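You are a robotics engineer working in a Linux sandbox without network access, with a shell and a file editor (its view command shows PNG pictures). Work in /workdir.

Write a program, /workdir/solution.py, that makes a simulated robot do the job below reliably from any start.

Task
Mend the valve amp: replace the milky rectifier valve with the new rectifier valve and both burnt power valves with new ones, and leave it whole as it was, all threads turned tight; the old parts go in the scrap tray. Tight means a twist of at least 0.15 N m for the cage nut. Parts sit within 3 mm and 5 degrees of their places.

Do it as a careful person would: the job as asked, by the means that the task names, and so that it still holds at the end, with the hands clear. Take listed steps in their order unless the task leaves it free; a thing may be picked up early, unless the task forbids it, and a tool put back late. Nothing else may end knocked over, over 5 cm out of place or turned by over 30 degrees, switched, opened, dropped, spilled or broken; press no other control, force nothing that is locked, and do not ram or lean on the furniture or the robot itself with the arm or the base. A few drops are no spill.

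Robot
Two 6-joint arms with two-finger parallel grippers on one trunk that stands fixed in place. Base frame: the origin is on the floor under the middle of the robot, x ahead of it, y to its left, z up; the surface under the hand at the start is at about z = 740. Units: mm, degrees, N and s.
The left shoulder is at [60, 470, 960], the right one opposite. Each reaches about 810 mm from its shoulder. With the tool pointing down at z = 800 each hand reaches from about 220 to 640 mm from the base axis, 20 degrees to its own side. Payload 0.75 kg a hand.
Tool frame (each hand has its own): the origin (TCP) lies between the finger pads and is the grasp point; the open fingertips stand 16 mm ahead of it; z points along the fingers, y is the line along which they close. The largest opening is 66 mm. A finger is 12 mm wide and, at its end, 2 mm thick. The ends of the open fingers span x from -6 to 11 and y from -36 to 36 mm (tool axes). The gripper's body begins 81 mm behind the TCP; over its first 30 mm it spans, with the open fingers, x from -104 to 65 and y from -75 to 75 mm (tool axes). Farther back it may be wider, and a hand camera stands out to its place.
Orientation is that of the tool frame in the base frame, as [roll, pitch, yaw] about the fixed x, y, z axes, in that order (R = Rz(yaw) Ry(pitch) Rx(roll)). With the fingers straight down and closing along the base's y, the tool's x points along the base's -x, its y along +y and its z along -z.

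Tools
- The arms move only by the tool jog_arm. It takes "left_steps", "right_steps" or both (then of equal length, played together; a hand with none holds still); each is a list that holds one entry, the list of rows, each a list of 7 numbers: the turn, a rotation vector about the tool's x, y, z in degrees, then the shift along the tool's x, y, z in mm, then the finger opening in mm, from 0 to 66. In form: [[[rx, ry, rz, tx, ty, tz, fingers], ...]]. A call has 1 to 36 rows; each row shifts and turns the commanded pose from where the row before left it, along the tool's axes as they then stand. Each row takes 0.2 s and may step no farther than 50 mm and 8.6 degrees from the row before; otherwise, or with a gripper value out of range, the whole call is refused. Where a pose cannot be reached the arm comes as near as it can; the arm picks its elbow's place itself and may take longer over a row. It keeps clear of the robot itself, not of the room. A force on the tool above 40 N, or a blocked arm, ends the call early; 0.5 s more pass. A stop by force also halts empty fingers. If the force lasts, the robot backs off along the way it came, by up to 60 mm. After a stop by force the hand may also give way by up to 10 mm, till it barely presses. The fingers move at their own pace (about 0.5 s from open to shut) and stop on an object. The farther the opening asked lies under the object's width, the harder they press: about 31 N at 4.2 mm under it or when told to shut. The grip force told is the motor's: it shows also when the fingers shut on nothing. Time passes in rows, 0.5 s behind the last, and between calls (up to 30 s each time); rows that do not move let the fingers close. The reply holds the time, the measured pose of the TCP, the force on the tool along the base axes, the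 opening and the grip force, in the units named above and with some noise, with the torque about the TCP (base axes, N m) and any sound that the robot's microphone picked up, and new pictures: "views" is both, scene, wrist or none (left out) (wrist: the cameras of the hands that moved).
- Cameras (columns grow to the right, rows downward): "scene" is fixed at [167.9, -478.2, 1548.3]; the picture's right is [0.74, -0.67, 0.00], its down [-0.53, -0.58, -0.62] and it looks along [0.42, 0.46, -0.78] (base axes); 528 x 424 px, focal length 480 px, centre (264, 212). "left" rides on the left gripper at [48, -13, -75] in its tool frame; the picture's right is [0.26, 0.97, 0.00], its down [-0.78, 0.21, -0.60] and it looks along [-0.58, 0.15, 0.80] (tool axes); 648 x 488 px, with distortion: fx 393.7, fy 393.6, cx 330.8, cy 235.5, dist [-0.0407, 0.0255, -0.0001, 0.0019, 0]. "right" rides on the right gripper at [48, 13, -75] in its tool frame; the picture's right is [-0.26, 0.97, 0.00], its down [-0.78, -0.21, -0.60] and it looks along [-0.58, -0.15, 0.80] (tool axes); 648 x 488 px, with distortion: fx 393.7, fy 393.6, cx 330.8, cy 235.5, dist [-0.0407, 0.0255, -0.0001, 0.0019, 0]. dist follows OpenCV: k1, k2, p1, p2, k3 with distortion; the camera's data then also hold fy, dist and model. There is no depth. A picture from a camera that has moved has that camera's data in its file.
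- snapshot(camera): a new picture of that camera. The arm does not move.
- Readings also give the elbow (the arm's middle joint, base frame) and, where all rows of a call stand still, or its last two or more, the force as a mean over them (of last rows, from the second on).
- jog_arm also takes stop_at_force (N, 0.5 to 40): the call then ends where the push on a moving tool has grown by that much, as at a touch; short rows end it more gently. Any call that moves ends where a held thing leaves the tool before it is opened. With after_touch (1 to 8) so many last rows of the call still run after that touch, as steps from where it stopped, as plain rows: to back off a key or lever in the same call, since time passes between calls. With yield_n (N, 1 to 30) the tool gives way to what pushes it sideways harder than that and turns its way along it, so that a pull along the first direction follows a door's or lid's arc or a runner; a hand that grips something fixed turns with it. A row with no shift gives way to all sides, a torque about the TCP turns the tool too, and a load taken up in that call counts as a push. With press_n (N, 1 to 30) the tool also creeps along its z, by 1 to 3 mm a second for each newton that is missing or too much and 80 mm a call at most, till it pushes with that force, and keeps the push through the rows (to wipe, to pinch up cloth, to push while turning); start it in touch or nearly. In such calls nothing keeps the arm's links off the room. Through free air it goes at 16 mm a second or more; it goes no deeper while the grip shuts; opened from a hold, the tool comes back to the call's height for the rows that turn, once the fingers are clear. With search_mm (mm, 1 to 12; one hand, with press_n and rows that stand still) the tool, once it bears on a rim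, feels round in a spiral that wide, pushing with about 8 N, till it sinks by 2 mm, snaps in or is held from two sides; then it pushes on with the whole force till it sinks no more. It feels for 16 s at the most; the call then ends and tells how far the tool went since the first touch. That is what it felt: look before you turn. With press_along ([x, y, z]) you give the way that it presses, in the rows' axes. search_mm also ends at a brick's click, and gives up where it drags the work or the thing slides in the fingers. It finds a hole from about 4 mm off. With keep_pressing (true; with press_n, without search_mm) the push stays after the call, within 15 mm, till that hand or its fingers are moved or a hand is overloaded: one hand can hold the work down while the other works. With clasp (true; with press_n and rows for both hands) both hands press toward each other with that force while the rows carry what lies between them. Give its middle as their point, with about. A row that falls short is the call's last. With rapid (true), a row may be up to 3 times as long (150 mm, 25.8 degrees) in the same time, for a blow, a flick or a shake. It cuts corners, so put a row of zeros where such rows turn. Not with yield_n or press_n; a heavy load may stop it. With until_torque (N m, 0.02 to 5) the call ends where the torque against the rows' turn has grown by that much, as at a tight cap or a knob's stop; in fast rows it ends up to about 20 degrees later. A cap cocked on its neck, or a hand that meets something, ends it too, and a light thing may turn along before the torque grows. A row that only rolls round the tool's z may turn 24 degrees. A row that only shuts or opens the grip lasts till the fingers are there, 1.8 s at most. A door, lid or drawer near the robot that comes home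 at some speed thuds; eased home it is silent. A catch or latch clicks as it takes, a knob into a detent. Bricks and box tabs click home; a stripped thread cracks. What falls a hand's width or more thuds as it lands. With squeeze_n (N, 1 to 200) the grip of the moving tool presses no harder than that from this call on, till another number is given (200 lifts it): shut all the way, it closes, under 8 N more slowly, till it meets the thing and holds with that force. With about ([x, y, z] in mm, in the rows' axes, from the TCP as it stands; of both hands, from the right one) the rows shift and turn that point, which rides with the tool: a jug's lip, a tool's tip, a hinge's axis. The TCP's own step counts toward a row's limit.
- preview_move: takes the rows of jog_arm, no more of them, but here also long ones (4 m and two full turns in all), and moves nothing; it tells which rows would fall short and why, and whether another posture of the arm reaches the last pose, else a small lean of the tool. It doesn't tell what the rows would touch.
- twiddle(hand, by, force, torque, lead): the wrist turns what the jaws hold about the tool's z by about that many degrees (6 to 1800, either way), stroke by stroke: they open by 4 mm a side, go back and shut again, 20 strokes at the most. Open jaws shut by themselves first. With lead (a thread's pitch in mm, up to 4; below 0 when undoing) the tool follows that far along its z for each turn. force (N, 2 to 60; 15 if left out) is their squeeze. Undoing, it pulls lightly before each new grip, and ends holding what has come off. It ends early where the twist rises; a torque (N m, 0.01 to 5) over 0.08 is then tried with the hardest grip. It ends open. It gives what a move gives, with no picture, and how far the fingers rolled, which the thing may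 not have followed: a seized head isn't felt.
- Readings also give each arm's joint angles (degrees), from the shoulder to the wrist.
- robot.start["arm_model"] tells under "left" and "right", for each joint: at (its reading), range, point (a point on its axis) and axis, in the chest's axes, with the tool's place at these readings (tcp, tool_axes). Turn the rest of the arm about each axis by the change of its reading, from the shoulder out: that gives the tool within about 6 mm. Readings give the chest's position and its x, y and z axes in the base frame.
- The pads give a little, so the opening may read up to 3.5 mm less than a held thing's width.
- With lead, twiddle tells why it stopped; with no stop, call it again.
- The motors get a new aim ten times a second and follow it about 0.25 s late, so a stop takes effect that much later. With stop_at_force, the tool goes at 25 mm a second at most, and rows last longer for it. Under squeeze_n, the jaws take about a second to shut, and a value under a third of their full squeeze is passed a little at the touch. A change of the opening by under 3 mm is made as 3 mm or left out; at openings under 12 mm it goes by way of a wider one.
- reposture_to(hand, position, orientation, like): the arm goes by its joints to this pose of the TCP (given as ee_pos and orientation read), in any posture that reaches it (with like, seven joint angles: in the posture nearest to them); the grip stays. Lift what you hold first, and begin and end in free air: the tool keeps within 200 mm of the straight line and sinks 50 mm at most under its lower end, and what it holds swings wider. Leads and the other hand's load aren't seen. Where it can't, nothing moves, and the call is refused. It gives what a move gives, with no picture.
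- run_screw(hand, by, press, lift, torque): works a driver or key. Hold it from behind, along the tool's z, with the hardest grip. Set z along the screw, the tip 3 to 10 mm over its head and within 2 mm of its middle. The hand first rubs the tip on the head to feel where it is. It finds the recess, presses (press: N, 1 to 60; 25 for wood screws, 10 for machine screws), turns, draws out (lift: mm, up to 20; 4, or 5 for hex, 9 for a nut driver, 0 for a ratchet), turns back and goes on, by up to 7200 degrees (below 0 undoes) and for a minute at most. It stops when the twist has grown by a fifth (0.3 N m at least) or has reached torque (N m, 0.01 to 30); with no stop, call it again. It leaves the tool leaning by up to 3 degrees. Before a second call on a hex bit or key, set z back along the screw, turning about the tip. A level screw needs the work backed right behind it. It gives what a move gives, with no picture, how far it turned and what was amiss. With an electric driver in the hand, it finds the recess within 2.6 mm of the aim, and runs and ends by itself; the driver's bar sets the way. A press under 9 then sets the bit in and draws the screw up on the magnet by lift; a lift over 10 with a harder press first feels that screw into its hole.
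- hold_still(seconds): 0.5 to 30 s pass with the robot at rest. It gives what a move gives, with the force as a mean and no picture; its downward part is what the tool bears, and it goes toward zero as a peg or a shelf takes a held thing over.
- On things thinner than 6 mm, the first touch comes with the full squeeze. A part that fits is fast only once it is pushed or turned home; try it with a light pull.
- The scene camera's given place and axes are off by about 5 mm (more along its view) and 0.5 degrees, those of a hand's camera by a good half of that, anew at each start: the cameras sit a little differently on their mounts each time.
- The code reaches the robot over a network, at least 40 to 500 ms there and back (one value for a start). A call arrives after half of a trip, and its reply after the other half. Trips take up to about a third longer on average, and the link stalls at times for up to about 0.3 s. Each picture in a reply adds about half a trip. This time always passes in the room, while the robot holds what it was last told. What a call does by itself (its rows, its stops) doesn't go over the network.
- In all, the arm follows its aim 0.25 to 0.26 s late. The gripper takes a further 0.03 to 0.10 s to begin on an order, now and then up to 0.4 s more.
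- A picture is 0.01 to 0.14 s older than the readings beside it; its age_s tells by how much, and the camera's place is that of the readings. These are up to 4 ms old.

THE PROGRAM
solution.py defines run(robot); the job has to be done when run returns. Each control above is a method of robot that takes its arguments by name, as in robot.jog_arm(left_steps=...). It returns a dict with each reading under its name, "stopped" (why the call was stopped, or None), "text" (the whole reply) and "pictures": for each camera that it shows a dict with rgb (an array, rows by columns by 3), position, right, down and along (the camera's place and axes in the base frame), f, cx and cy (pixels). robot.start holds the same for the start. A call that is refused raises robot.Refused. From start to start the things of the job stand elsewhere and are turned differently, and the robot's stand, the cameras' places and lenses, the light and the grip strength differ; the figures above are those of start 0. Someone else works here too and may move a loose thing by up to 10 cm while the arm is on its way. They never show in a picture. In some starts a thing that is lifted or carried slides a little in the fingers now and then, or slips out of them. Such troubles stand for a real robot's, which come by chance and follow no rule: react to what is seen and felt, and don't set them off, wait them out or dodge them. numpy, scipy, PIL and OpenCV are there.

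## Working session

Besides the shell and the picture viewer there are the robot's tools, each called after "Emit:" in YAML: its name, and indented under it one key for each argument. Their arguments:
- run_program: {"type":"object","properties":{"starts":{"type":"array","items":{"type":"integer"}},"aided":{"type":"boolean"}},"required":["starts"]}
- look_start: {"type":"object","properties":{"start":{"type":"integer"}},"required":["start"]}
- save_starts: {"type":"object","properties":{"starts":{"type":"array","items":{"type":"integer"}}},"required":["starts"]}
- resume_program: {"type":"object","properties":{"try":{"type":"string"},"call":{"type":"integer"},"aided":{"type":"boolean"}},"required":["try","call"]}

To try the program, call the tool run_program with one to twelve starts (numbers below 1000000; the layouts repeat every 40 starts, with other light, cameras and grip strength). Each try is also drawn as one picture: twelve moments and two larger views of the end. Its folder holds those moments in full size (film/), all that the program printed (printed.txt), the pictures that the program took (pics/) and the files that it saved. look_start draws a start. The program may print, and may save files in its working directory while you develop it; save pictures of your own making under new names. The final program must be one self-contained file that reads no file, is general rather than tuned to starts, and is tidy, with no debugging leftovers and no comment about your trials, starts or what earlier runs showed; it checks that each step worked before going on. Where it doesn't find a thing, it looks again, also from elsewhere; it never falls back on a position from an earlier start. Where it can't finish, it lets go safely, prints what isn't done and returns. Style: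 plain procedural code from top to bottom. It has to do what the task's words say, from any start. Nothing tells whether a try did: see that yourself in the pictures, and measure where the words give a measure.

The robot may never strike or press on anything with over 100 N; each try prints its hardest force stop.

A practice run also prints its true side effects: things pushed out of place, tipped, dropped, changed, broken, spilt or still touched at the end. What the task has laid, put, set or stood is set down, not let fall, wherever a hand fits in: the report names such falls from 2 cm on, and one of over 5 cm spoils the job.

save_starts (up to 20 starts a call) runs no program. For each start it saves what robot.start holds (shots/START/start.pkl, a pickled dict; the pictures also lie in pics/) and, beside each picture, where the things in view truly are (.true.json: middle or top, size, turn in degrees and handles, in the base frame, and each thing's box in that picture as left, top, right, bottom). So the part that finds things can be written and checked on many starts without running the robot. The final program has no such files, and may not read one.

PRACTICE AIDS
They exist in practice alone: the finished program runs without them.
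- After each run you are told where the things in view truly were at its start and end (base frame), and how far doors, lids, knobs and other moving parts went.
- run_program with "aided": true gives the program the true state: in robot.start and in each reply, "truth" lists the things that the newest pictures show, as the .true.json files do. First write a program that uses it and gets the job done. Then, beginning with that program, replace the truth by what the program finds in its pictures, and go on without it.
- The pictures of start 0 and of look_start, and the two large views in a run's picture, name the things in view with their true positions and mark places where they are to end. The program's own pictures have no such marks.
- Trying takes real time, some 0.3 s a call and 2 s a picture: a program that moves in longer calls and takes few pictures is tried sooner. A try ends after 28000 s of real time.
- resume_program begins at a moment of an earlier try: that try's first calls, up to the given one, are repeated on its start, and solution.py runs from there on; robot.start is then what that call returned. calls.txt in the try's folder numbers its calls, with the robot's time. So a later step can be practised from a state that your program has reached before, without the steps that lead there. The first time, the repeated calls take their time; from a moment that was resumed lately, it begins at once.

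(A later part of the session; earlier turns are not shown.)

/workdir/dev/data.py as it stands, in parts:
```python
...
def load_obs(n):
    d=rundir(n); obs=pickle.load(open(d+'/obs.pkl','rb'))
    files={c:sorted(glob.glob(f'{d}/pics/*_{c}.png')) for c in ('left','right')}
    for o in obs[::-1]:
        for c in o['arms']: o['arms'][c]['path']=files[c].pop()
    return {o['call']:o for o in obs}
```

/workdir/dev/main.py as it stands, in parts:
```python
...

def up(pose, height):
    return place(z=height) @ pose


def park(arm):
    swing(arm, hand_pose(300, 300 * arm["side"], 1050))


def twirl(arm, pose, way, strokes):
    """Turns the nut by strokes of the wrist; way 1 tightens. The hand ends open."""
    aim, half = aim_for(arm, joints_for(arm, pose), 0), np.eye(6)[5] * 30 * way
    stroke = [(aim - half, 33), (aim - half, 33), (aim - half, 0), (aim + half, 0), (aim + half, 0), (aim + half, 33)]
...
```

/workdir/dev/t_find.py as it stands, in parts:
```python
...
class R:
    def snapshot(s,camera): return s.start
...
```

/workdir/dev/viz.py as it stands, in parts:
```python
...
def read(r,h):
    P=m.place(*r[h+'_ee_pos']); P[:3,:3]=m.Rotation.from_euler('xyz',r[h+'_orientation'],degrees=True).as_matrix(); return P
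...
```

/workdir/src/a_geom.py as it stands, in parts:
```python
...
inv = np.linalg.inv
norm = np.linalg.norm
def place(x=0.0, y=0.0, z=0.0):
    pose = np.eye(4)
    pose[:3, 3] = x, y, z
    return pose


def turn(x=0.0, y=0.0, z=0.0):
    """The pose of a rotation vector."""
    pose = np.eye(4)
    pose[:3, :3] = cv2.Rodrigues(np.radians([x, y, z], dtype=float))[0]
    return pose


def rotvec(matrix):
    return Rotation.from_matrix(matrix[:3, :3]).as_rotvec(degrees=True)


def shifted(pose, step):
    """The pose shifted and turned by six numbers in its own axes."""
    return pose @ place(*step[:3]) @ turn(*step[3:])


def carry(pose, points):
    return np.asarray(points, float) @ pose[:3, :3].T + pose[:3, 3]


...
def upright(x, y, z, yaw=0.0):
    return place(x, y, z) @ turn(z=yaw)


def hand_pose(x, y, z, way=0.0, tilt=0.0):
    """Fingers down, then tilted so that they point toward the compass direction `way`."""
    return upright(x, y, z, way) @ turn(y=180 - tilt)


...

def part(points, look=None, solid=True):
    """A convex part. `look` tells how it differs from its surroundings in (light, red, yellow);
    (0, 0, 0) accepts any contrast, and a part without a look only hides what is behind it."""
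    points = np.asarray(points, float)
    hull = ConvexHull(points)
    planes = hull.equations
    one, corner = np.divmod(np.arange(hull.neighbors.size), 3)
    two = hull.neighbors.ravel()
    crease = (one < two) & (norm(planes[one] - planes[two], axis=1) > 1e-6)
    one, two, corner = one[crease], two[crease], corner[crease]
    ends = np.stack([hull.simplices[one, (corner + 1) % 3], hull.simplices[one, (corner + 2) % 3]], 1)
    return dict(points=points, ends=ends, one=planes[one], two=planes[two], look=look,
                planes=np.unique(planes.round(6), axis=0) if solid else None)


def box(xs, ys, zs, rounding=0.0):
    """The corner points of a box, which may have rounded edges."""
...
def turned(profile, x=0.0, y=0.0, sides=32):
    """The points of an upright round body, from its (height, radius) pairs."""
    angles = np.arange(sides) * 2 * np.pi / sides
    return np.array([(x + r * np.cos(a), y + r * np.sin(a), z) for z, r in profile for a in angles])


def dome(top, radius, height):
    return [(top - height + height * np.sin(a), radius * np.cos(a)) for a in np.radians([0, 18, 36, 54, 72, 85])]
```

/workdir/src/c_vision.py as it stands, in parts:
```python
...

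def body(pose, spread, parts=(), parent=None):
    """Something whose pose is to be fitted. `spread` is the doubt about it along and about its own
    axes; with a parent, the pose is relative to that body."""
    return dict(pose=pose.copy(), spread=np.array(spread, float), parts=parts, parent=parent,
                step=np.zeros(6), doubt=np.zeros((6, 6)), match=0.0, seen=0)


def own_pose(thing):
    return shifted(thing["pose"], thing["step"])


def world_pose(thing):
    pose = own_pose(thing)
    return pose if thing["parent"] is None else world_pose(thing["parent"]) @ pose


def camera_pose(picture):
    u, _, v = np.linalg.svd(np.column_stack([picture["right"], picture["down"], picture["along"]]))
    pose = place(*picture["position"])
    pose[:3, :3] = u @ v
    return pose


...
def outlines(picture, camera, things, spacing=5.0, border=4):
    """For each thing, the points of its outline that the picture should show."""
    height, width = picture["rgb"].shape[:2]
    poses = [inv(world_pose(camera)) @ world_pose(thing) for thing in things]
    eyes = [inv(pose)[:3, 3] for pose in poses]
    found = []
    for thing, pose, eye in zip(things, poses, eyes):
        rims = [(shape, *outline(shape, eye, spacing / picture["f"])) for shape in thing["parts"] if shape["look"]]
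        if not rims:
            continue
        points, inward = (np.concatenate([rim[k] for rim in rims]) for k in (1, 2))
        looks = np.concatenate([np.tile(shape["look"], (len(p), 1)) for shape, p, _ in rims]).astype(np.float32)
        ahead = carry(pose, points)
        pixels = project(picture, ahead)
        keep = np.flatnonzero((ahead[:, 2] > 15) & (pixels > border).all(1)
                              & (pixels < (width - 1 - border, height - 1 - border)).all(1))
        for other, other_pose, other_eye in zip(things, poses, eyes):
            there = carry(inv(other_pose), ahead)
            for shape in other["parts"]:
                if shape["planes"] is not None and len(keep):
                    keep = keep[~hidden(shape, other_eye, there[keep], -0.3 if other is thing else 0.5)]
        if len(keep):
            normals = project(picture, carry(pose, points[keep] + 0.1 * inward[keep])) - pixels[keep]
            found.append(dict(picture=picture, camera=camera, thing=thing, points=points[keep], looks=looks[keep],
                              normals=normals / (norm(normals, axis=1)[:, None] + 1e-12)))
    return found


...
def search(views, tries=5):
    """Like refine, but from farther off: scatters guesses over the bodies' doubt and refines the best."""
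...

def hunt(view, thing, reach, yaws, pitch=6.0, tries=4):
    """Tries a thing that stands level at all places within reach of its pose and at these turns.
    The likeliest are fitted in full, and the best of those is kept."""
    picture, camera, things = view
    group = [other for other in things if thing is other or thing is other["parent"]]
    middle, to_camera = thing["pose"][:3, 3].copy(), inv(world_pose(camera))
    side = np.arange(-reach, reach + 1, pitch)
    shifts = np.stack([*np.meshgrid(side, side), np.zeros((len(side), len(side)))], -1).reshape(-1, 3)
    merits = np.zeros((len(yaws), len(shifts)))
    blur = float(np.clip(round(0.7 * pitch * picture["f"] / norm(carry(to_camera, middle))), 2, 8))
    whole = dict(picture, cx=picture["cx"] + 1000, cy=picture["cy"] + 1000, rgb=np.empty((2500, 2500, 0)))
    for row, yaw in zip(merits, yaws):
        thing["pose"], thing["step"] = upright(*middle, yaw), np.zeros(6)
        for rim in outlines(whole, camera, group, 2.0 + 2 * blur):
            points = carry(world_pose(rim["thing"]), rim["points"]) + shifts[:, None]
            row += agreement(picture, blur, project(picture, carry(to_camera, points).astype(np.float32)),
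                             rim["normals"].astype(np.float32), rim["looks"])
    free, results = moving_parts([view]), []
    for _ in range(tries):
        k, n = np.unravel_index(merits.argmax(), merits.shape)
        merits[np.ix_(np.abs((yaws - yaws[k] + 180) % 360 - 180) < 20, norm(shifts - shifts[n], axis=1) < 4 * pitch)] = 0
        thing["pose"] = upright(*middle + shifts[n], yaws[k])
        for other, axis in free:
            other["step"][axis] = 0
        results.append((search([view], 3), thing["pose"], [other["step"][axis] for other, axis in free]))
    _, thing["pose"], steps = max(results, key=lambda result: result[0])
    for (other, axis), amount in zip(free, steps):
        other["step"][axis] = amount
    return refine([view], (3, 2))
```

View /workdir/v/m.png

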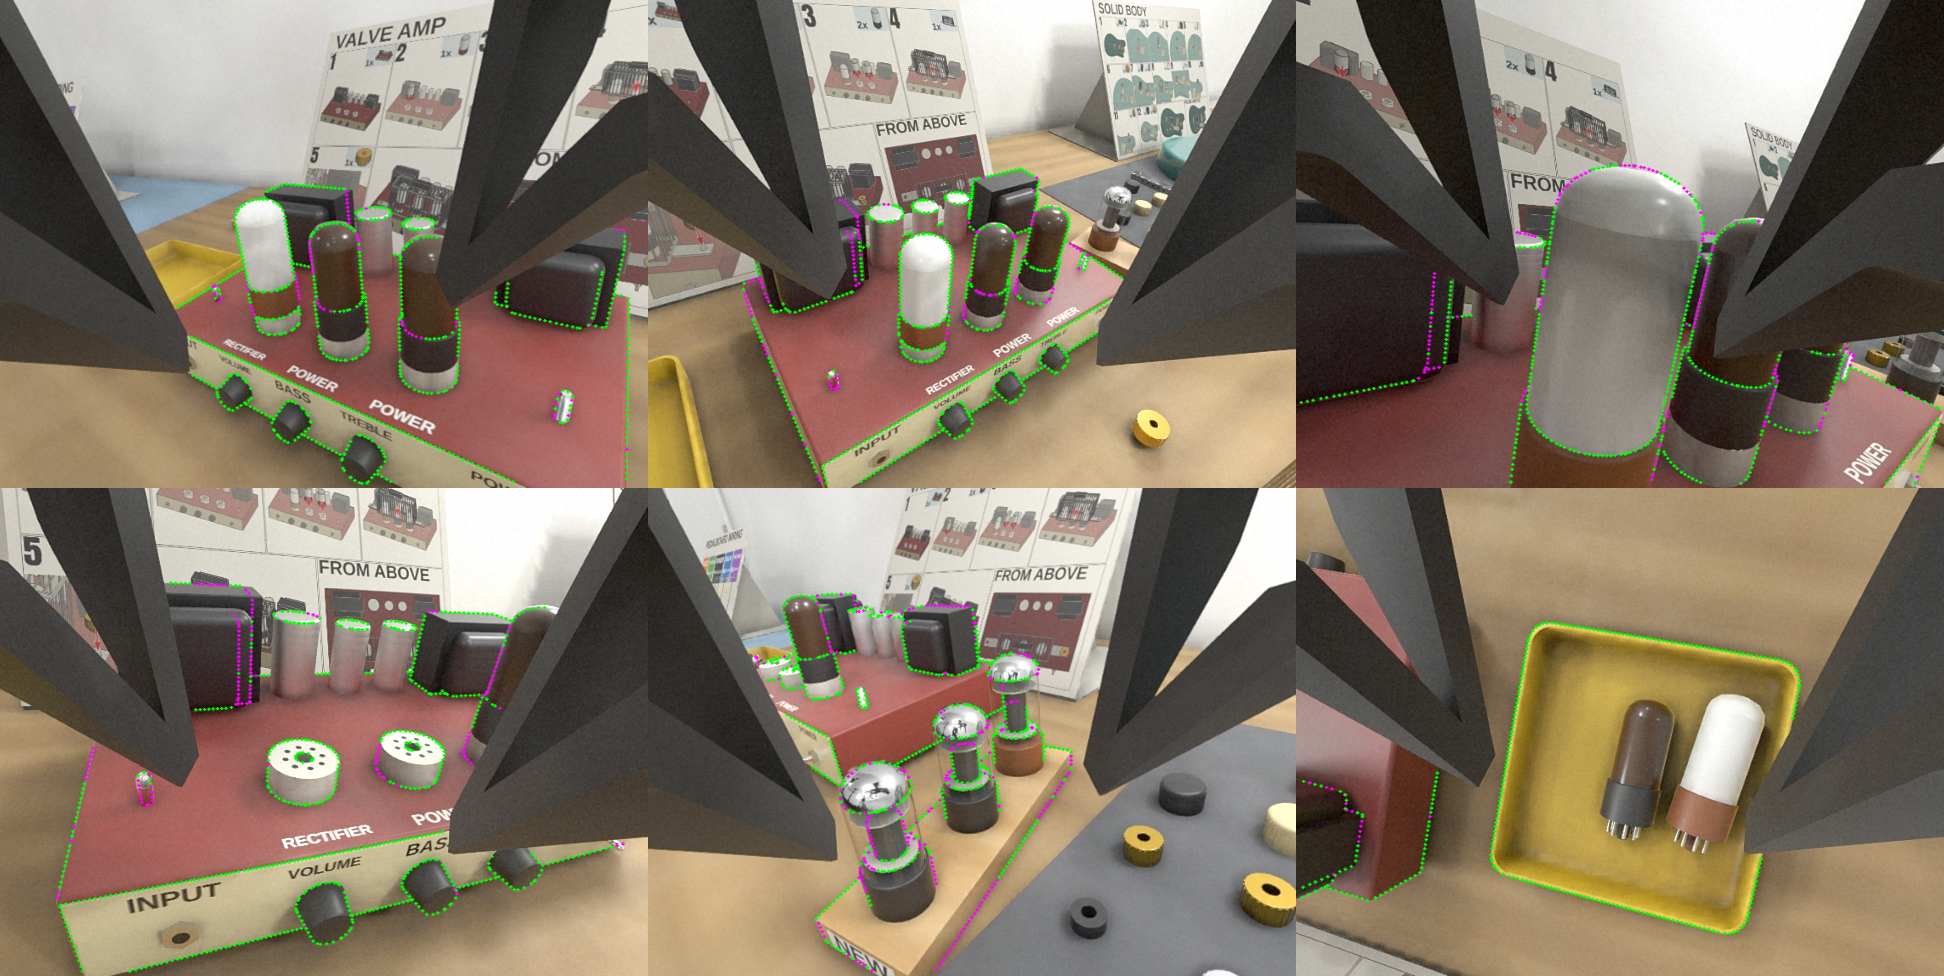

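```bash
cd /workdir/dev; python3 ba1.py | head -2; cd ..; python3 - <<'E'
import cv2,numpy as np,glob,sys
sys.path.insert(0,'dev')
from data import *
O=load_obs(19)
def crop(o,n,x0,y0,w,h,s):
    im=cv2.imread(o['arms'][n]['path'])[::-1,::-1]; im=((im/255.)**.75*255).astype('uint8')
    return cv2.resize(im[y0:y0+h,x0:x0+w],None,fx=s,fy=s,interpolation=cv2.INTER_CUBIC)
a=crop(O[221],'right',170,255,130,190,4); b=crop(O[213],'left',115,255,65,95,8); c=crop(O[217],'right',330,270,130,190,4)
cv2.imwrite('v/m.png',np.hstack([a,b,c]))
E
```

```text
inl 0.8265439695465374 mad 0.1631018875277554
xf=-44.05(0.04), xb=135.27(0.19), zb=8.26(0.19), sr=15.95(0.03), sz=68.23(0.08), hole=3.97(0.09), s0=57.10(0.05), s2=-57.12(0.05), pinr=2.11(0.15), pinz=67.26(0.54), studr=2.79(0.08), studz=69.51(0.29), t1x0=86.39(0.21), t1x1=116.72(0.26), t1y0=64.37(0.12), t1y1=137.57(0.13), t1z=120.15(0.12), t2x0=87.07(0.19), t2x1=116.98(0.19), t2y0=-138.21(0.08), t2y1=-72.30(0.12), t2z=109.11(0.13), b1x=74.62(0.20), b1y0=71.79(0.25), b1y1=129.92(0.15), b1z=111.78(0.29), b1z0=55.22(0.15), b2x=74.68(0.20), b2y0=-130.21(0.10), b2y1=-80.76(0.15), b2z=100.54(0.38), br=5.77(0.25), cx=104.24(0.19), c0y=31.99(0.15), c0z=104.96(0.11), c0r=15.11(0.10), c1y=-8.20(0.18), c1z=101.05(0.11), c1r=12.11(0.10), c2y=-44.50(0.26), k0=-40.16(0.09), k1=9.99(0.10), k2=60.06(0.09), kz=26.11(0.09), kr0=10.62(0.06), kr1=8.44(0.09), kl=58.01(0.09), Rh=91.24(0.12), Rg=16.15(0.03), Rb=17.38(0.06), Rd=11.69(0.22), Rt=33.19(0.10), Ph=81.97(0.09), Pg=14.03(0.04), Pb=15.80(0.03), Pd=10.61(0.20), Pt=33.01(0.08), Rpr=7.22(0.12), Rp0=40.44(0.25), Rp1=56.53(0.49), Ppr=7.31(0.07), Pp0=40.46(0.19), Pp1=56.83(0.33), Rm=13.90(0.13), Pm=12.40(0.07), mz=40.08(0.15), Rc=16.02(0.17), Pc=14.38(0.08), hl=93.80(0.18), hw=27.68(0.10), hz=16.48(0.22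), slot=64.02(0.09), tw=75.17(0.27), tz=27.70(0.59), tr=11.70(0.27)
```

View /workdir/v/m.png

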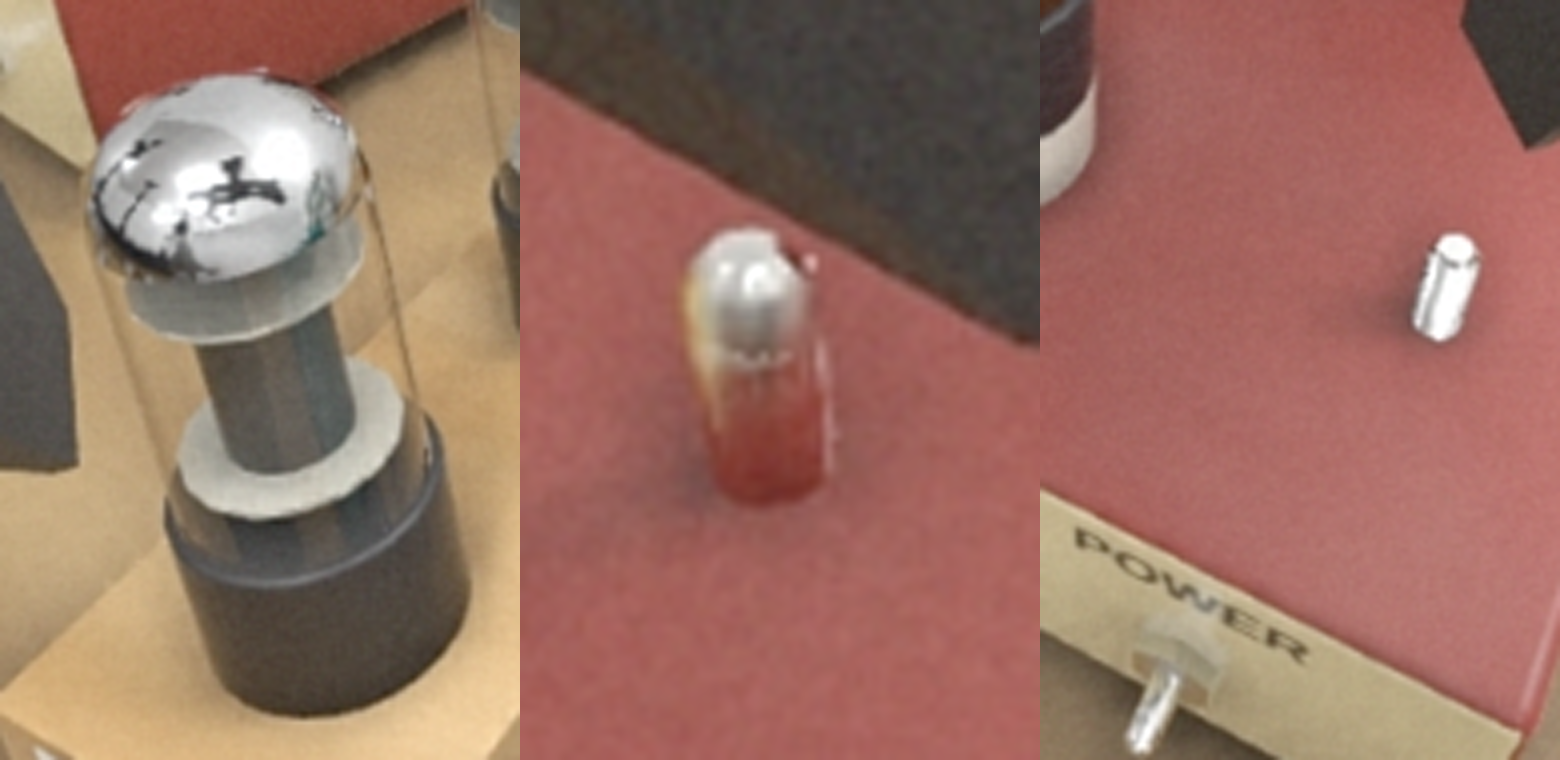

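```bash
cd /workdir; grep -h '^\[16[45] ' runs/019_start0/trace.txt | cut -c120-900; grep -h '^\[197 ' runs/019_start0/trace.txt | cut -c120-900;  grep -h '^\[125 ' runs/016_start0/trace.txt | cut -c120-900; python3 - <<'E'
import cv2,numpy as np,glob,sys
sys.path.insert(0,'dev')
from data import *
O=load_obs(17)
def crop(o,n,x0,y0,w,h,s):
    im=cv2.imread(o['arms'][n]['path'])[::-1,::-1]; im=((im/255.)**.75*255).astype('uint8')
    return cv2.resize(im[y0:y0+h,x0:x0+w],None,fx=s,fy=s,interpolation=cv2.INTER_CUBIC)
a=crop(O[86],'left',220,130,320,240,3); b=crop(O[86],'right',200,248,320,240,3)
cv2.imwrite('v/m.png',np.hstack([a,b]))
E
```

```text
of reach, approached as far as the arm can': 'row 6 (row 6: the arm would meet the other arm; short by 5.0 mm and 0.0 degrees)'}
of reach, approached as far as the arm can': 'row 4 (row 4: the arm would meet the other arm; short by 10.0 mm and 0.0 degrees)'}
 hand): the force on the tool passed its limit at 40 N (the readings are from after the stop); the commanded pose is now the measured one {'stops so far': '1, the hardest at 40 N', 'stopped in row 5 (left hand)': 'the force on the tool passed its limit at 40 N (the readings are from after the stop); the commanded pose is now the measured one'}
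ight hand): the held thing left the tool; the commanded pose is now the measured one {'stopped in row 5 (right hand)': 'the held thing left the tool; the commanded pose is now the measured one'}
```

View /workdir/v/m.png

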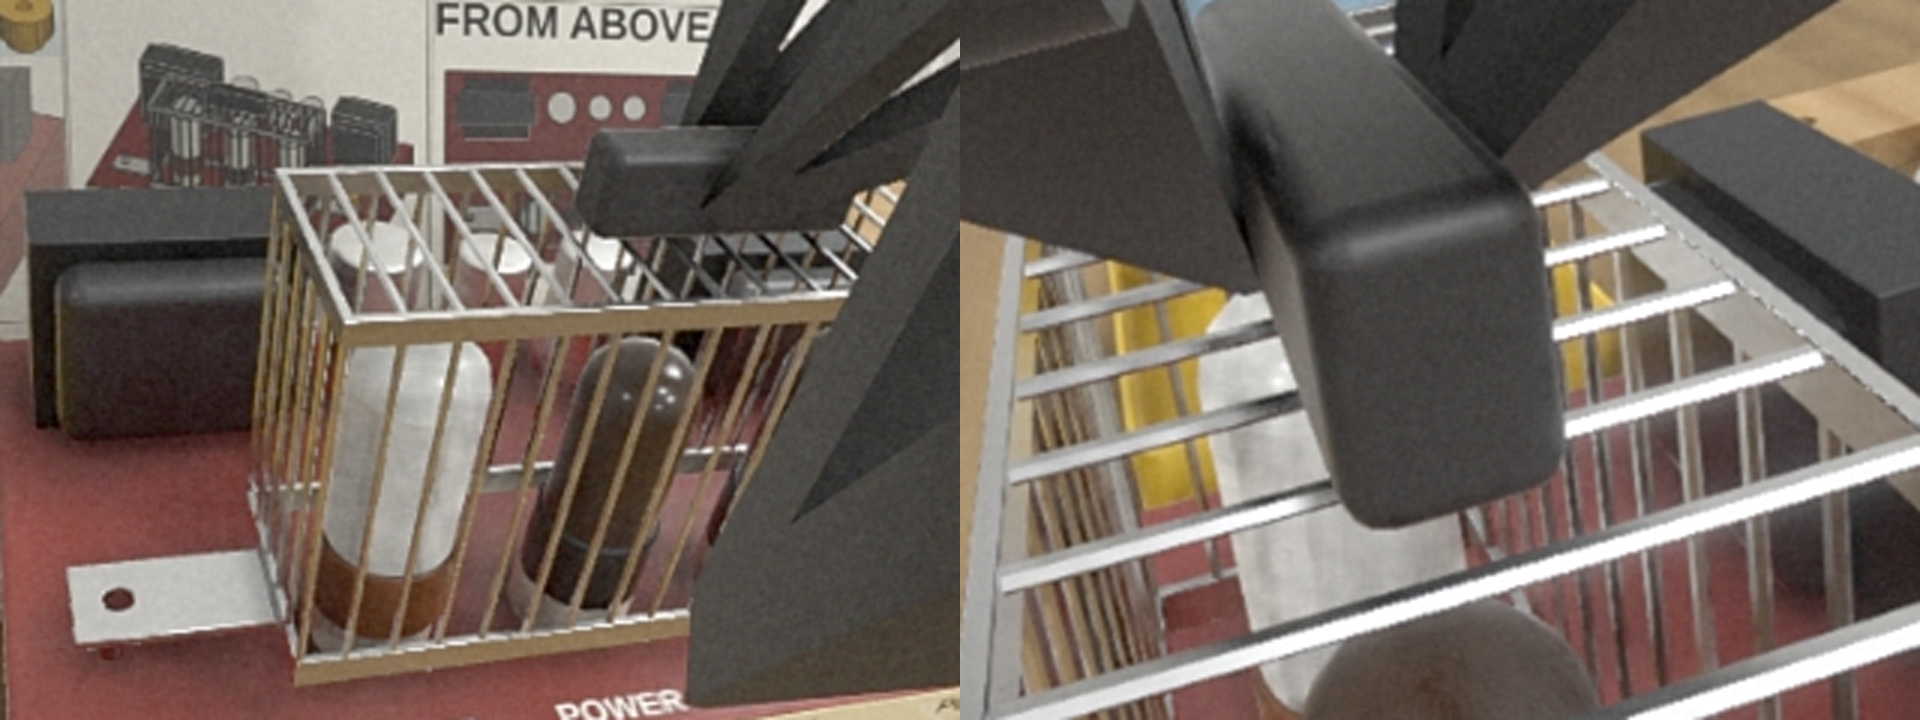

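```bash
cd /workdir; cp -r src /tmp/src_ctx2; python3 - <<'E'
s=open('src/a_geom.py').read()
s=s.replace('''def hand_pose(''','''def up(pose, height):
    return place(z=height) @ pose


def gap_between(one, two):
    """The second pose in the axes of the first: shift and rotation vector."""
    relative = inv(one) @ two
    return np.concatenate([relative[:3, 3], rotvec(relative)])


def hand_pose(''')
s=s.replace('''    return dict(points=points, ends=ends, one=planes[one], two=planes[two], look=look,
                planes=np.unique(planes.round(6), axis=0) if solid else None)''','''    return dict(points=points, ends=ends, one=planes[one], two=planes[two], look=look, opaque=opaque,
                planes=np.unique(planes.round(6), axis=0))''').replace("look=None, solid=True","look=None, opaque=True")
s=s.replace("and a part without a look only hides what is behind it.","and a part without a look is only in the way.")
open('src/a_geom.py','w').write(s)
s=open('src/c_vision.py').read()
s=s.replace('if shape["planes"] is not None and len(keep):','if shape["opaque"] and len(keep):')
s=s.replace('''def body(pose, spread, parts=(), parent=None):
    """Something whose pose is to be fitted. `spread` is the doubt about it along and about its own
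    axes; with a parent, the pose is relative to that body."""
    return dict(pose=pose.copy(), spread=np.array(spread, float), parts=parts, parent=parent,
                step=np.zeros(6), doubt=np.zeros((6, 6)), match=0.0, seen=0)


def own_pose(thing):
    return shifted(thing["pose"], thing["step"])
''','''def body(pose, parts=(), parent=None, spread=(0,) * 6, **more):
    """Something whose pose can be fitted; with a parent, the pose is relative to that body. `spread` is
    the doubt about it along and about its own axes or, if it is held, those of the hand."""
    return dict(pose=pose.copy(), parts=parts, parent=parent, spread=np.array(spread, float), held=False,
                step=np.zeros(6), doubt=np.zeros((6, 6)), match=0.0, seen=0, **more)


def own_pose(thing):
    step = shifted(np.eye(4), thing["step"])
    return step @ thing["pose"] if thing["held"] else thing["pose"] @ step
''')
s=s.replace('''


def hunt(view, thing, reach, yaws, pitch=6.0, tries=4):
    """Tries a thing that stands level at all places within reach of its pose and at these turns.
    The likeliest are fitted in full, and the best of those is kept."""''','''

def hunt(view, thing, reach, yaws, pitch=6.0, tries=4):
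    """Tries a thing at all places within reach of its pose, turned by these angles about the upright.
    The likeliest are fitted in full, and the best of those is kept."""''')
s=s.replace('''    middle, to_camera = thing["pose"][:3, 3].copy(), inv(world_pose(camera))
''','''    middle, to_camera = thing["pose"][:3, 3].copy(), inv(world_pose(camera))
    stance = place(*-middle) @ thing["pose"]
''').replace("upright(*middle, yaw), np.zeros(6)","upright(*middle, yaw) @ stance, np.zeros(6)").replace("upright(*middle + shifts[n], yaws[k])","upright(*middle + shifts[n], yaws[k]) @ stance")
open('src/c_vision.py','w').write(s)
E
cat > src/b_shapes.py <<'E'


# ---------------------------------------------------------------- the things of the job and the hands

TABLE = 740.0
DECK = 54.0                       # the amp's top, over the table
SOCKETS = (57.0, 0.0, -57.0)      # along the amp, from its middle; the first takes the rectifier
SEATED = 56.0                     # a valve's foot in its socket, over the table
STUD = -124.0                     # along the amp; the cage's other tab sits on a pin opposite
SLOTS = (64.0, 0.0, -64.0)        # along the holder; the first holds the rectifier
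RECTIFIER = dict(height=90.5, glass=16.1, base=17.4, mica=13.9)
POWER = dict(height=82.0, glass=14.2, base=15.8, mica=12.4)
KINDS = (RECTIFIER, POWER, POWER)

ANY, DARK, PALE, LIGHTER, DARKER = (0, 0, 0), (-1, -1, -1), (1, -2, 0), (1, 0, 0), (-1, 0, 0)
RED, BROWN, BRASS, YELLOW = (0, 3, 0), (-1, 2, -1), (0, -1, 3), (0, -2, 3)


def rod(low, high, radius, look=None, x=0.0, y=0.0):
    return part(turned([(low, radius), (high, radius)], x, y), look)


def disc(z, radius, look, x=0.0, y=0.0):
    return part(turned([(z - 0.1, radius), (z, radius)], x, y), look, opaque=False)


def amp_shape():
    """Origin on the table under the middle socket; x points away from the front panel."""
    parts = [part(box((-44, 135.3), (-150, 150), (8.3, DECK), 2)),
             part(box((-43, 135.3), (-150, 150), (8.3, DECK), 2), RED, opaque=False),
             part(box((-43.8, -43.7), (-148.6, 148.6), (9.6, 52.8)), (1, -2, 1), opaque=False),
             part(box((-66, -44), (-126, -110), (18, 34)), opaque=False),
             part(box((86.7, 116.9), (64.3, 137.7), (DECK, 120.1), 1), DARK),
             part(box((87, 117), (-138.2, -72.3), (DECK, 109.1), 1), DARK),
             part(box((74.6, 129.4), (72, 130), (55.2, 111.8), 5.8), DARK),
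             part(box((74.6, 129.4), (-130.2, -80.7), (55.2, 100.6), 5.8), DARK),
             rod(DECK, 68, 3, y=-STUD), rod(DECK, 69.5, 2.8, (0, -2, 0), y=STUD)]
    for y, z, radius in ((32, 105, 15.1), (-8.2, 101, 12.1), (-44.4, 101, 12.1)):
        parts += [rod(DECK, z, radius, None, 104.2, y), disc(z, radius, PALE, 104.2, y)]
    for y in (-40, 10, 60):
        parts.append(part(carry(place(0, y, 26.1) @ turn(y=-90), turned([(44, 10.6), (58, 8.5)])), (-1, 0, -1)))
    for y in SOCKETS:
        parts += [rod(DECK, 68.1, 16, PALE, y=y), disc(68.1, 4, DARKER, y=y)]
    return parts


def cage_shape():
    """Origin in the middle of its underside."""
    parts = [part(box((-28, 28), (-87, 87), (0, 99))), part(box((-6.7, 6.7), (-30, 30), (100, 120), 3), DARK),
             part(box((-29.1, 29.1), (-88.1, 88.1), (100.1, 100.2)), LIGHTER, opaque=False)]
    for side in (-1, 1):
        parts += [part(box((-12, 12), (80 * side, 135 * side), (2.8, 2.9)), PALE), disc(2.9, 3.3, DARKER, y=side * STUD)]
    return parts


def nut_shape():
    """Origin in the middle of its underside."""
    return [rod(0, 6, 7), rod(6, 18, 12, BRASS), disc(18, 3.2, DARKER)]


def valve_shape(kind, new):
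    """Origin at the foot of its spigot."""
    height, glass, base, mica = kind.values()
    cap = dome(height, glass, 11)
    parts = [rod(0, 12, 4), rod(12, 33, base, BROWN if kind is RECTIFIER else DARK)]
    if not new:
        return parts + [part(turned([(33, glass)] + cap), PALE if kind is RECTIFIER else DARK)]
    return parts + [part(turned([(33, glass)] + cap), opaque=False), part(turned(cap), ANY),
                    rod(39.5, 40, mica, LIGHTER), rod(40.4, height - 18, 7.3, DARKER), rod(height - 18, height - 17.5, mica)]


def holder_shape():
    return [part(box((-93.8, 93.8), (-27.8, 27.8), (0, 16.2)), ANY)]


def tray_shape():
    corners = [turned([(0, 11.7), (28.5, 11.7)], x, y, 16) for x in (-63.4, 63.4) for y in (-63.4, 63.4)]
    return [part(np.concatenate(corners), YELLOW, opaque=False)]


def hand_shape(gap, look=None):
    """In the tool's axes; only the fingers' ends can have a look."""
    parts = [part(box((-35, 17), (-75, 75), (-105, -81))), part(box((-35, 25), (-25, 25), (-220, -105))),
             part(box((-104, -50), (-22, 22), (-140, -92))), part(box((42, 66), (-26, 26), (-120, -68)), opaque=False)]
    for side in (-1, 1):
        def piece(*levels):
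            return [(x, side * (gap / 2 + y), z) for z, xs, ys in levels for x in xs for y in ys]
        waist = (-30.65, (-17.4, 18.6), (4.3, 20.9))
        parts += [part(piece((16.3, (-1.2, 8.8), (0, 1.75)), waist), look),
                  part(piece((-30, *waist[1:]), (-47, (-28, 28), (5.5, 26)), (-81, (-20, 20), (6, 26))))]
    return parts
E
cat > src/d_arm.py <<'E'


# ---------------------------------------------------------------- the arms: geometry, true poses, moves

UPPER_ARM, FOREARM, WRIST = np.hypot(300, 60), 300.0, 200.0
LIMITS = np.array([[-170, -100, 22, -170, 8, -170], [170, 68, 170, 170, 120, 170]])
FRICTION = np.array([0.15, 1.1, 0.3, 0.05, 0.15, 0.1])       # degrees by which a joint trails its aim
STIFFNESS = np.array([2.75, 4.5, 6.3, 1.0, 2.6, 1.0])        # N m for each degree
WARP_DOUBT = np.array([3.5] * 6 + [12, 12, 4] + [1.2] * 3 + [0.3] * 3)
PADS = (3.5, 0, 8)                                           # the point of the tool at which things are gripped


class Trouble(Exception):
    """A step didn't work."""


def forward(arm, joints):
    """The tool's pose as it is read at these six joint angles."""
    waist, shoulder, elbow, twist, pitch, roll = joints
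    return (upright(60, 470 * arm["side"], 960, waist) @ turn(y=shoulder) @ place(60, 0, 300) @ turn(y=elbow)
            @ upright(0, 0, FOREARM, twist) @ turn(y=pitch) @ upright(0, 0, WRIST, roll))


def backward(arm, pose):
    """The joint angles at which the tool reads this pose."""
    x, y, z = pose[:3, 3] - WRIST * pose[:3, 2] - (60, 470 * arm["side"], 960)
    span = min(norm((x, y, z)), UPPER_ARM + FOREARM - 1e-6)
    waist, slope = np.degrees([np.arctan2(y, x), np.arctan2(np.hypot(x, y), z)])
    upper, lower = (np.degrees(np.arccos((a * a + span * span - b * b) / (2 * a * span)))
                    for a, b in ((UPPER_ARM, FOREARM), (FOREARM, UPPER_ARM)))
    shoulder = slope - upper - np.degrees(np.arctan2(60, 300))
    wrist = inv(turn(z=waist) @ turn(y=slope + lower)) @ pose
    return np.array([waist, shoulder, slope + lower - shoulder,
                     *Rotation.from_matrix(wrist[:3, :3]).as_euler("ZYZ", degrees=True)])


def true_pose(arm, joints, warp=None):
    """Where the tool truly is. The warp holds six joint offsets, a shift of the arm and a local rest."""
    warp = arm["warp"] if warp is None else warp
    return shifted(place(*warp[6:9]) @ forward(arm, joints + warp[:6]), warp[9:])


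def joints_for(arm, pose):
    warp = arm["warp"]
    return backward(arm, place(*-warp[6:9]) @ pose @ inv(shifted(np.eye(4), warp[9:]))) - warp[:6]


def reachable(arm, pose, margin=8.0):
    joints = joints_for(arm, pose)
    return bool((joints > LIMITS[0] + margin).all() and (joints < LIMITS[1] - margin).all())


def slopes_by(function, values):
    here = function(values)
    return np.array([gap_between(here, function(values + 0.01 * axis)) / 0.01 for axis in np.eye(len(values))]).T


def new_arm(robot, name):
    arm = dict(robot=robot, name=name, side=1 if name == "left" else -1, grip=66.0, gap=None, load=None,
               hand=body(np.eye(4)), warp=np.zeros(15), doubt=np.diag(WARP_DOUBT ** 2), learned=None,
               lag=np.stack([np.zeros(6), FRICTION], 1), lag_doubt=np.zeros((6, 2, 2)))
    arm["lag_doubt"][:, 0, 0], arm["lag_doubt"][:, 1, 1] = 0.3, (0.3 * FRICTION) ** 2
    note(arm, robot.start)
    arm["aim"] = forward(arm, arm["joints"])
    arm["told_mount"] = inv(arm["aim"]) @ camera_pose(robot.start["pictures"][name])
    arm["camera"] = body(arm["told_mount"], parent=arm["hand"])
    return arm


def set_joints(arm, read_pose):
    arm["joints"] = backward(arm, read_pose)
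    arm["hand"]["pose"], arm["hand"]["step"] = true_pose(arm, arm["joints"]), np.zeros(6)


def note(arm, reply):
    """Takes the arm's readings from a reply."""
    name = arm["name"]
    pose = place(*reply[name + "_ee_pos"])
    pose[:3, :3] = Rotation.from_euler("xyz", reply[name + "_orientation"], degrees=True).as_matrix()
    set_joints(arm, pose)
    if arm["gap"] != reply[name + "_finger_gap"]:
        arm["gap"] = reply[name + "_finger_gap"]
        arm["hand"]["parts"] = hand_shape(arm["gap"])
    arm["force"] = np.array(reply.get(name + "_mean force", reply[name + "_wrist_force"]))
    arm["torque"] = np.array(reply[name + "_wrist_torque"])


def where(arm):
    return world_pose(arm["hand"])


def play(arm, steps, rest=2, **options):
    """Plays (aimed joint angles, finger opening) steps."""
    rows, aim = [], arm["aim"]
    for joints, grip in steps:
        goal = forward(arm, joints)
        step = gap_between(aim, goal)
        most = 23.0 if norm(step[:5]) < 1e-6 else 8.4
        for left in range(int(max(norm(step[:3]) / 48, norm(step[3:]) / most)) + 1, 0, -1):
            step = gap_between(aim, goal) / left
            aim = shifted(aim, step)
            rows.append(([*step[3:], *step[:3], grip], aim))
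    rows += [([0, 0, 0, 0, 0, 0, rows[-1][0][6]], aim)] * rest
    for first in range(0, len(rows), 36):
        chunk = rows[first:first + 36]
        order = {arm["name"] + "_steps": [[[float(value) for value in row] for row, _ in chunk]]}
        reply = arm["robot"].jog_arm(**order, views="none", **options)
        note(arm, reply)
        arm["aim"], arm["grip"] = chunk[-1][1], chunk[-1][0][6]
        if reply["stopped"] or "out of reach" in reply["text"]:
            arm["aim"] = forward(arm, arm["joints"])
            arm["lag_doubt"][:, 0, 0] += 0.3
            raise Trouble(f"the {arm['name']} arm was stopped: {reply['stopped'] or 'out of reach'}")
    if arm["load"] is not None and arm["gap"] < 5:
        raise Trouble(f"the {arm['load']['name']} slipped out")


def aim_for(arm, joints, way=0.0):
    """What to aim at for the soft joints to end at these angles, each coming the given way."""
    return joints + arm["lag"][:, 0] + arm["lag"][:, 1] * way


def learn_lag(arm, aim, way, moved):
    """Updates each joint's sag and friction from how far it trails its aim after a free move."""
    for joint in np.flatnonzero(way):
        doubt, slope = arm["lag_doubt"][joint], np.array([1, way[joint]])
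        doubt[0, 0] += 0.004 + 0.003 * min(abs(moved[joint]), 30)
        gain = doubt @ slope / (slope @ doubt @ slope + 0.03)
        arm["lag"][joint] += gain * (aim[joint] - arm["joints"][joint] - slope @ arm["lag"][joint])
        doubt -= np.outer(gain, slope @ doubt)


def straight(arm, start, poses, pace):
    """The joint angles that take the true tool in straight lines through the poses, `pace` mm apart."""
    path = []
    for goal in poses:
        shift, spin = goal[:3, 3] - start[:3, 3], rotvec(inv(start) @ goal)
        count = int(max(norm(shift) / pace, norm(spin) / min(pace, 7.0))) + 1
        path += [joints_for(arm, place(*share * shift) @ start @ turn(*share * spin))
                 for share in np.arange(1, count + 1) / count]
        start = goal
    return path


def lead(arm, path):
    """The steps that lead the joints along a path, ahead of their friction, and the way each goes at last."""
    steps, before, way = [], arm["joints"], np.zeros(6)
    for joints in path:
        if (joints < LIMITS[0]).any() or (joints > LIMITS[1]).any():
            raise Trouble(f"the {arm['name']} arm can't reach its place")
        moves = np.abs(joints - before) > 0.04
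        way, before = np.where(moves, np.sign(joints - before), way), np.where(moves, joints, before)
        steps.append((aim_for(arm, joints, way), arm["grip"]))
    return steps, way


def follow(arm, path):
    """Follows a path through free air, and leaves the joints resting in the middle of their friction."""
    (steps, way), before = lead(arm, path), arm["joints"]
    play(arm, steps + steps[-1:] * 3 + [(aim_for(arm, path[-1]), arm["grip"])], rest=1)
    if norm(gap_between(true_pose(arm, path[-1]), where(arm))[:3]) > 25:
        raise Trouble(f"the {arm['name']} arm met something on its way")
    learn_lag(arm, steps[-1][0], way, arm["joints"] - before)


def miss_of(arm, pose, point=PADS):
    """How far a point of the tool is off its place at this pose, in base axes."""
    return carry(where(arm), point) - carry(pose, point)


def move(arm, *poses, pace=20.0, within=np.inf, point=PADS):
    """Moves in straight lines, and corrects till a point of the tool is within so much of its goal."""
    for _ in range(8):
        follow(arm, straight(arm, where(arm), poses, pace))
        poses = poses[-1:]
        if norm(miss_of(arm, poses[0], point)) < within and norm(gap_between(poses[0], where(arm))[3:]) < max(within, 0.7):
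            break


def set_grip(arm, opening):
    aim = aim_for(arm, arm["joints"])
    play(arm, [(aim, arm["grip"]), (aim, opening)])


def push(arm, poses, force, point=PADS):
    """Leads the tool along poses at which something holds it back, so that it bears on that with an upward force."""
    path = [joints_for(arm, pose) for pose in poses]
    slopes = slopes_by(lambda joints: true_pose(arm, joints) @ place(*point), path[0])[:3]
    give = np.degrees(slopes.T @ poses[0][2, :3] * force) / 1000 / STIFFNESS
    aims = [aim_for(arm, joints + give, np.clip((joints + give - before) / 0.2, -1, 1))
            for before, joints in zip([arm["joints"]] + path, path)]
    ramp = list(np.linspace(backward(arm, arm["aim"]), aims[0], 5)[1:])
    play(arm, [(aim, arm["grip"]) for aim in ramp + aims[1:]], rest=3)


def pull(arm, height, most):
    """Draws straight up, harder and harder. Tells whether the hand rose by this height under `most` newtons."""
    start, force, rise = where(arm), 3.0, 0.0
    while -arm["force"][2] < most and force < 2 * most + 10:
        force += 3
        push(arm, [up(start, rise)], force)
        risen = where(arm)[2, 3] - start[2, 3]
        if risen > height:
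            return True
        force, rise = force - min(max(risen - rise, 0), 3), max(risen, rise)
    return False


def lower(arm, pose, most=15.0):
    """Lowers the hand toward and past the pose at which it should touch down, till it does."""
    for depth in np.arange(0, most + 1, 3.0):
        goal = up(pose, -depth)
        play(arm, lead(arm, straight(arm, where(arm), [goal], 5.0))[0], rest=3)
        if where(arm)[2, 3] > goal[2, 3] + 2 and arm["force"][2] > 2.5:
            return
    raise Trouble(f"the {arm['name']} hand found nothing to set its load on")


def surface(parts):
    """Points spread over convex parts."""
    points = []
    for shape in parts:
        corners = shape["points"][::len(shape["points"]) // 17 * 2 + 1]
        one, two = np.triu_indices(len(corners), 1)
        points += [corners] + [corners[one] + share * (corners[two] - corners[one]) for share in (0.2, 0.4, 0.6, 0.8)]
    return np.concatenate(points)


def clearance(cell, arm, poses, gap=None, but=()):
    """For each pose, how far the hand and its load would stay from the table and all else that is known, up to 30 mm."""
    load = arm["load"]
    points = surface(hand_shape(arm["gap"] if gap is None else gap))
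    if load is not None:
        points = np.concatenate([points, carry(load["pose"], surface(load["parts"]))])
    points = np.stack([carry(pose, points) for pose in poses])
    distances = np.minimum(points[..., 2] - TABLE, 30.0)
    for thing in cell["things"]:
        if not among(thing, (arm["hand"], load, *but)):
            there = carry(inv(world_pose(thing)), points)
            for shape in thing["parts"]:
                near = ((there > shape["points"].min(0) - 30) & (there < shape["points"].max(0) + 30)).all(-1)
                planes = shape["planes"]
                distances[near] = np.minimum(distances[near], (there[near] @ planes[:, :3].T + planes[:, 3]).max(1))
    return distances.min(1)


def among(thing, things):
    return any(thing is other for other in things)


def travel(cell, arm, goal):
    """Goes to a pose by the lowest way that is clear: up, over by the joints, and down."""
    start = where(arm)
    room = min(18.0, *clearance(cell, arm, [start, goal]) - 2)
    for rise in (None, 0, 30, 60, 100, 150, 210):
        ends = [pose if rise is None else up(pose, max(start[2, 3], goal[2, 3]) + rise - pose[2, 3]) for pose in (start, goal)]
        one, two = (joints_for(arm, pose) for pose in ends)
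        over = list(np.linspace(one, two, int(np.abs((two - one) * (1.5, 1.5, 1.2, 1, 1, 1)).max() / 6) + 2))
        path = straight(arm, start, ends[:1], 30) + over + straight(arm, ends[1], [goal], 30)
        if all(reachable(arm, pose, 0) for pose in ends):
            checks = [true_pose(arm, joints) for a, b in zip(path, path[1:]) for joints in (a, (a + b) / 2)]
            if clearance(cell, arm, checks).min() > room:
                return follow(arm, path)
    raise Trouble(f"the {arm['name']} arm finds no clear way")
E
cat > src/e_look.py <<'E'


# ---------------------------------------------------------------- looking: what is where, and where the hands truly are

ON_TABLE = (5, 5, 0, 0, 0, 3)
IN_HAND = (1.5, 0.6, 1.5, 0.7, 2.5, 0.7)


def warp_slopes(arm):
    return slopes_by(lambda warp: true_pose(arm, arm["joints"], warp), arm["warp"])


def facing(arm, target, way, tilt, distance):
    """The hand's pose at which its camera sees the target between the fingertips, from this far."""
    pose, eye = hand_pose(0, 0, 0, way, tilt), arm["told_mount"][:3, 3]
    sight = ((0, 0, 10) - eye) / norm((0, 0, 10) - eye)
    return place(*target - carry(pose, eye + distance * sight)) @ pose


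def photograph(arm):
    """Takes a picture with a hand's camera and frees the hand for a fit by the doubt about its pose."""
    picture = arm["robot"].snapshot(camera=arm["name"])["pictures"][arm["name"]]
    away = 1e3 if arm["learned"] is None else norm(gap_between(arm["learned"], where(arm)) * (1, 1, 1, 3, 3, 3))
    keep = np.where(np.arange(15) < 9, 1, 0.9 * np.exp(-away / 150))
    arm["warp"] *= keep
    arm["doubt"] = np.outer(keep, keep) * arm["doubt"] + np.diag((1 - keep ** 2) * WARP_DOUBT ** 2)
    set_joints(arm, camera_pose(picture) @ inv(arm["told_mount"]))
    slopes = warp_slopes(arm)
    arm["hand"]["spread"] = 1.2 * np.sqrt(np.diag(slopes @ arm["doubt"] @ slopes.T))
    return picture


def learn_warp(arm):
    """Changes the warp so that it gives the hand's fitted pose."""
    seen = where(arm)
    for _ in range(3):
        slopes = warp_slopes(arm)
        link = arm["doubt"] @ slopes.T
        arm["warp"] += link @ inv(slopes @ link) @ gap_between(true_pose(arm, arm["joints"]), seen)
    noise = 9 * arm["hand"]["doubt"] + np.diag([0.04] * 3 + [0.005] * 3)
    arm["doubt"] -= link @ inv(slopes @ link + noise) @ link.T
    arm["hand"]["pose"], arm["hand"]["step"], arm["learned"] = seen, np.zeros(6), seen


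def fix(thing, keep=True):
    """Ends a thing's fit: it stays as fitted, or else as it was."""
    if keep:
        thing["pose"] = own_pose(thing)
    thing["step"], thing["spread"] = np.zeros(6), np.zeros(6)


def attach(thing, parent, held=False):
    pose = world_pose(thing)
    thing.update(pose=pose if parent is None else inv(world_pose(parent)) @ pose, parent=parent, held=held)


def root_of(thing):
    return thing if thing["parent"] is None else root_of(thing["parent"])


def matches(thing, least=12):
    return thing["match"] > 0.55 and thing["match"] * thing["seen"] > least


def share_matched(things):
    return sum(thing["match"] * thing["seen"] for thing in things) / (sum(thing["seen"] for thing in things) + 10)


def look(cell, arms, loose=(), reach=0.0, yaws=(0,)):
    """Fits the hands and the loose (thing, spread) pairs to new pictures of these hands' cameras. With a reach,
    the first loose thing is also sought that far around. Tells whether it fits; a poor fit changes nothing."""
    roots = [cell["amp"], cell["left"]["hand"], cell["right"]["hand"]] + [root_of(thing) for thing, _ in loose]
    things = [thing for thing in cell["things"] if among(root_of(thing), roots)]
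    views = [(photograph(arm), arm["camera"], things) for arm in arms]
    before = [thing["pose"] for thing, _ in loose]
    for thing, spread in loose:
        thing["spread"] = np.array(spread, float)
    search(views)
    if share_matched(things) < 0.7 or not all(matches(thing) for thing, _ in loose):
        for thing in things:
            thing["spread"] *= 2.5
        search(views)
    if reach and not matches(loose[0][0]):
        hunt(views[0], loose[0][0], reach, np.array(yaws, float))
    good = share_matched(things) > 0.58 and all(matches(thing) for thing, _ in loose)
    for (thing, _), pose in zip(loose, before):
        thing["pose"] = thing["pose"] if good else pose
        fix(thing, good)
    for arm in arms:
        if good:
            learn_warp(arm)
        fix(arm["hand"], False)
    return good


def calibrate_camera(arm, pictures):
    """Finds how the camera truly sits, from the open fingers in its pictures."""
    fingers = body(np.eye(4), hand_shape(arm["gap"], (-1, 0, -2)))
    camera = body(arm["told_mount"], spread=[2.3] * 3 + [0.3] * 3)
    search([(picture, camera, [fingers]) for picture in pictures])
    arm["camera"]["pose"] = own_pose(camera)
    return fingers["match"] > 0.5


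def find_amp(cell, arm):
    """Seeks the amp with a hand's camera. Gives the hand's pose in the amp's axes, and the amp's pose."""
    for y, way in ((0, 30), (-90, 25), (90, 30), (0, 45)):
        travel(cell, arm, facing(arm, (520, y, TABLE + 40), -way * arm["side"], 8, 450))
        picture = photograph(arm)
        if not calibrate_camera(arm, [arm["robot"].start["pictures"][arm["name"]], picture]):
            continue
        amp = body(place(520, 0, TABLE), amp_shape(), spread=(8, 8, 0, 0, 0, 3))
        cage = body(place(z=DECK), cage_shape(), amp)
        arm["hand"]["spread"] = np.array([6, 6, 6, 3, 3, 1.0])
        hunt((picture, arm["camera"], [arm["hand"], amp, cage]), amp, 168, np.arange(-30, 31, 6.0), 8.0)
        hand = inv(own_pose(amp)) @ where(arm)
        fix(arm["hand"], False)
        if matches(amp, 80) and matches(cage) and share_matched([amp, cage]) > 0.68:
            return hand, own_pose(amp)
    raise Trouble("the amp wasn't found")


def survey(robot):
    """Finds the amp with both hands, and sets up what is known about the bench."""
    arms = new_arm(robot, "left"), new_arm(robot, "right")
    cell = dict(left=arms[0], right=arms[1], things=[arm["hand"] for arm in arms])
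    hands, (one, two) = zip(*[find_amp(cell, arm) for arm in arms])
    amp = cell["amp"] = body(shifted(one, gap_between(one, two) / 2), amp_shape(), name="amp")
    for arm, hand in zip(arms, hands):
        arm["hand"]["pose"] = amp["pose"] @ hand
        learn_warp(arm)
    cell["cage"] = body(place(z=DECK), cage_shape(), amp, name="cage")
    cell["nut"] = body(place(0, STUD, DECK + 3), nut_shape(), amp, name="nut")
    cell["old"] = [body(place(0, y, SEATED), valve_shape(kind, False), amp, name="old valve", kind=kind)
                   for y, kind in zip(SOCKETS, KINDS)]
    cell["things"] += [amp, cell["cage"], cell["nut"], *cell["old"]]
    return cell
E
grep -n "body(" src/c_vision.py dev/hook.py | head
```

```text
src/c_vision.py:3:def body(pose, parts=(), parent=None, spread=(0,) * 6, **more):
```

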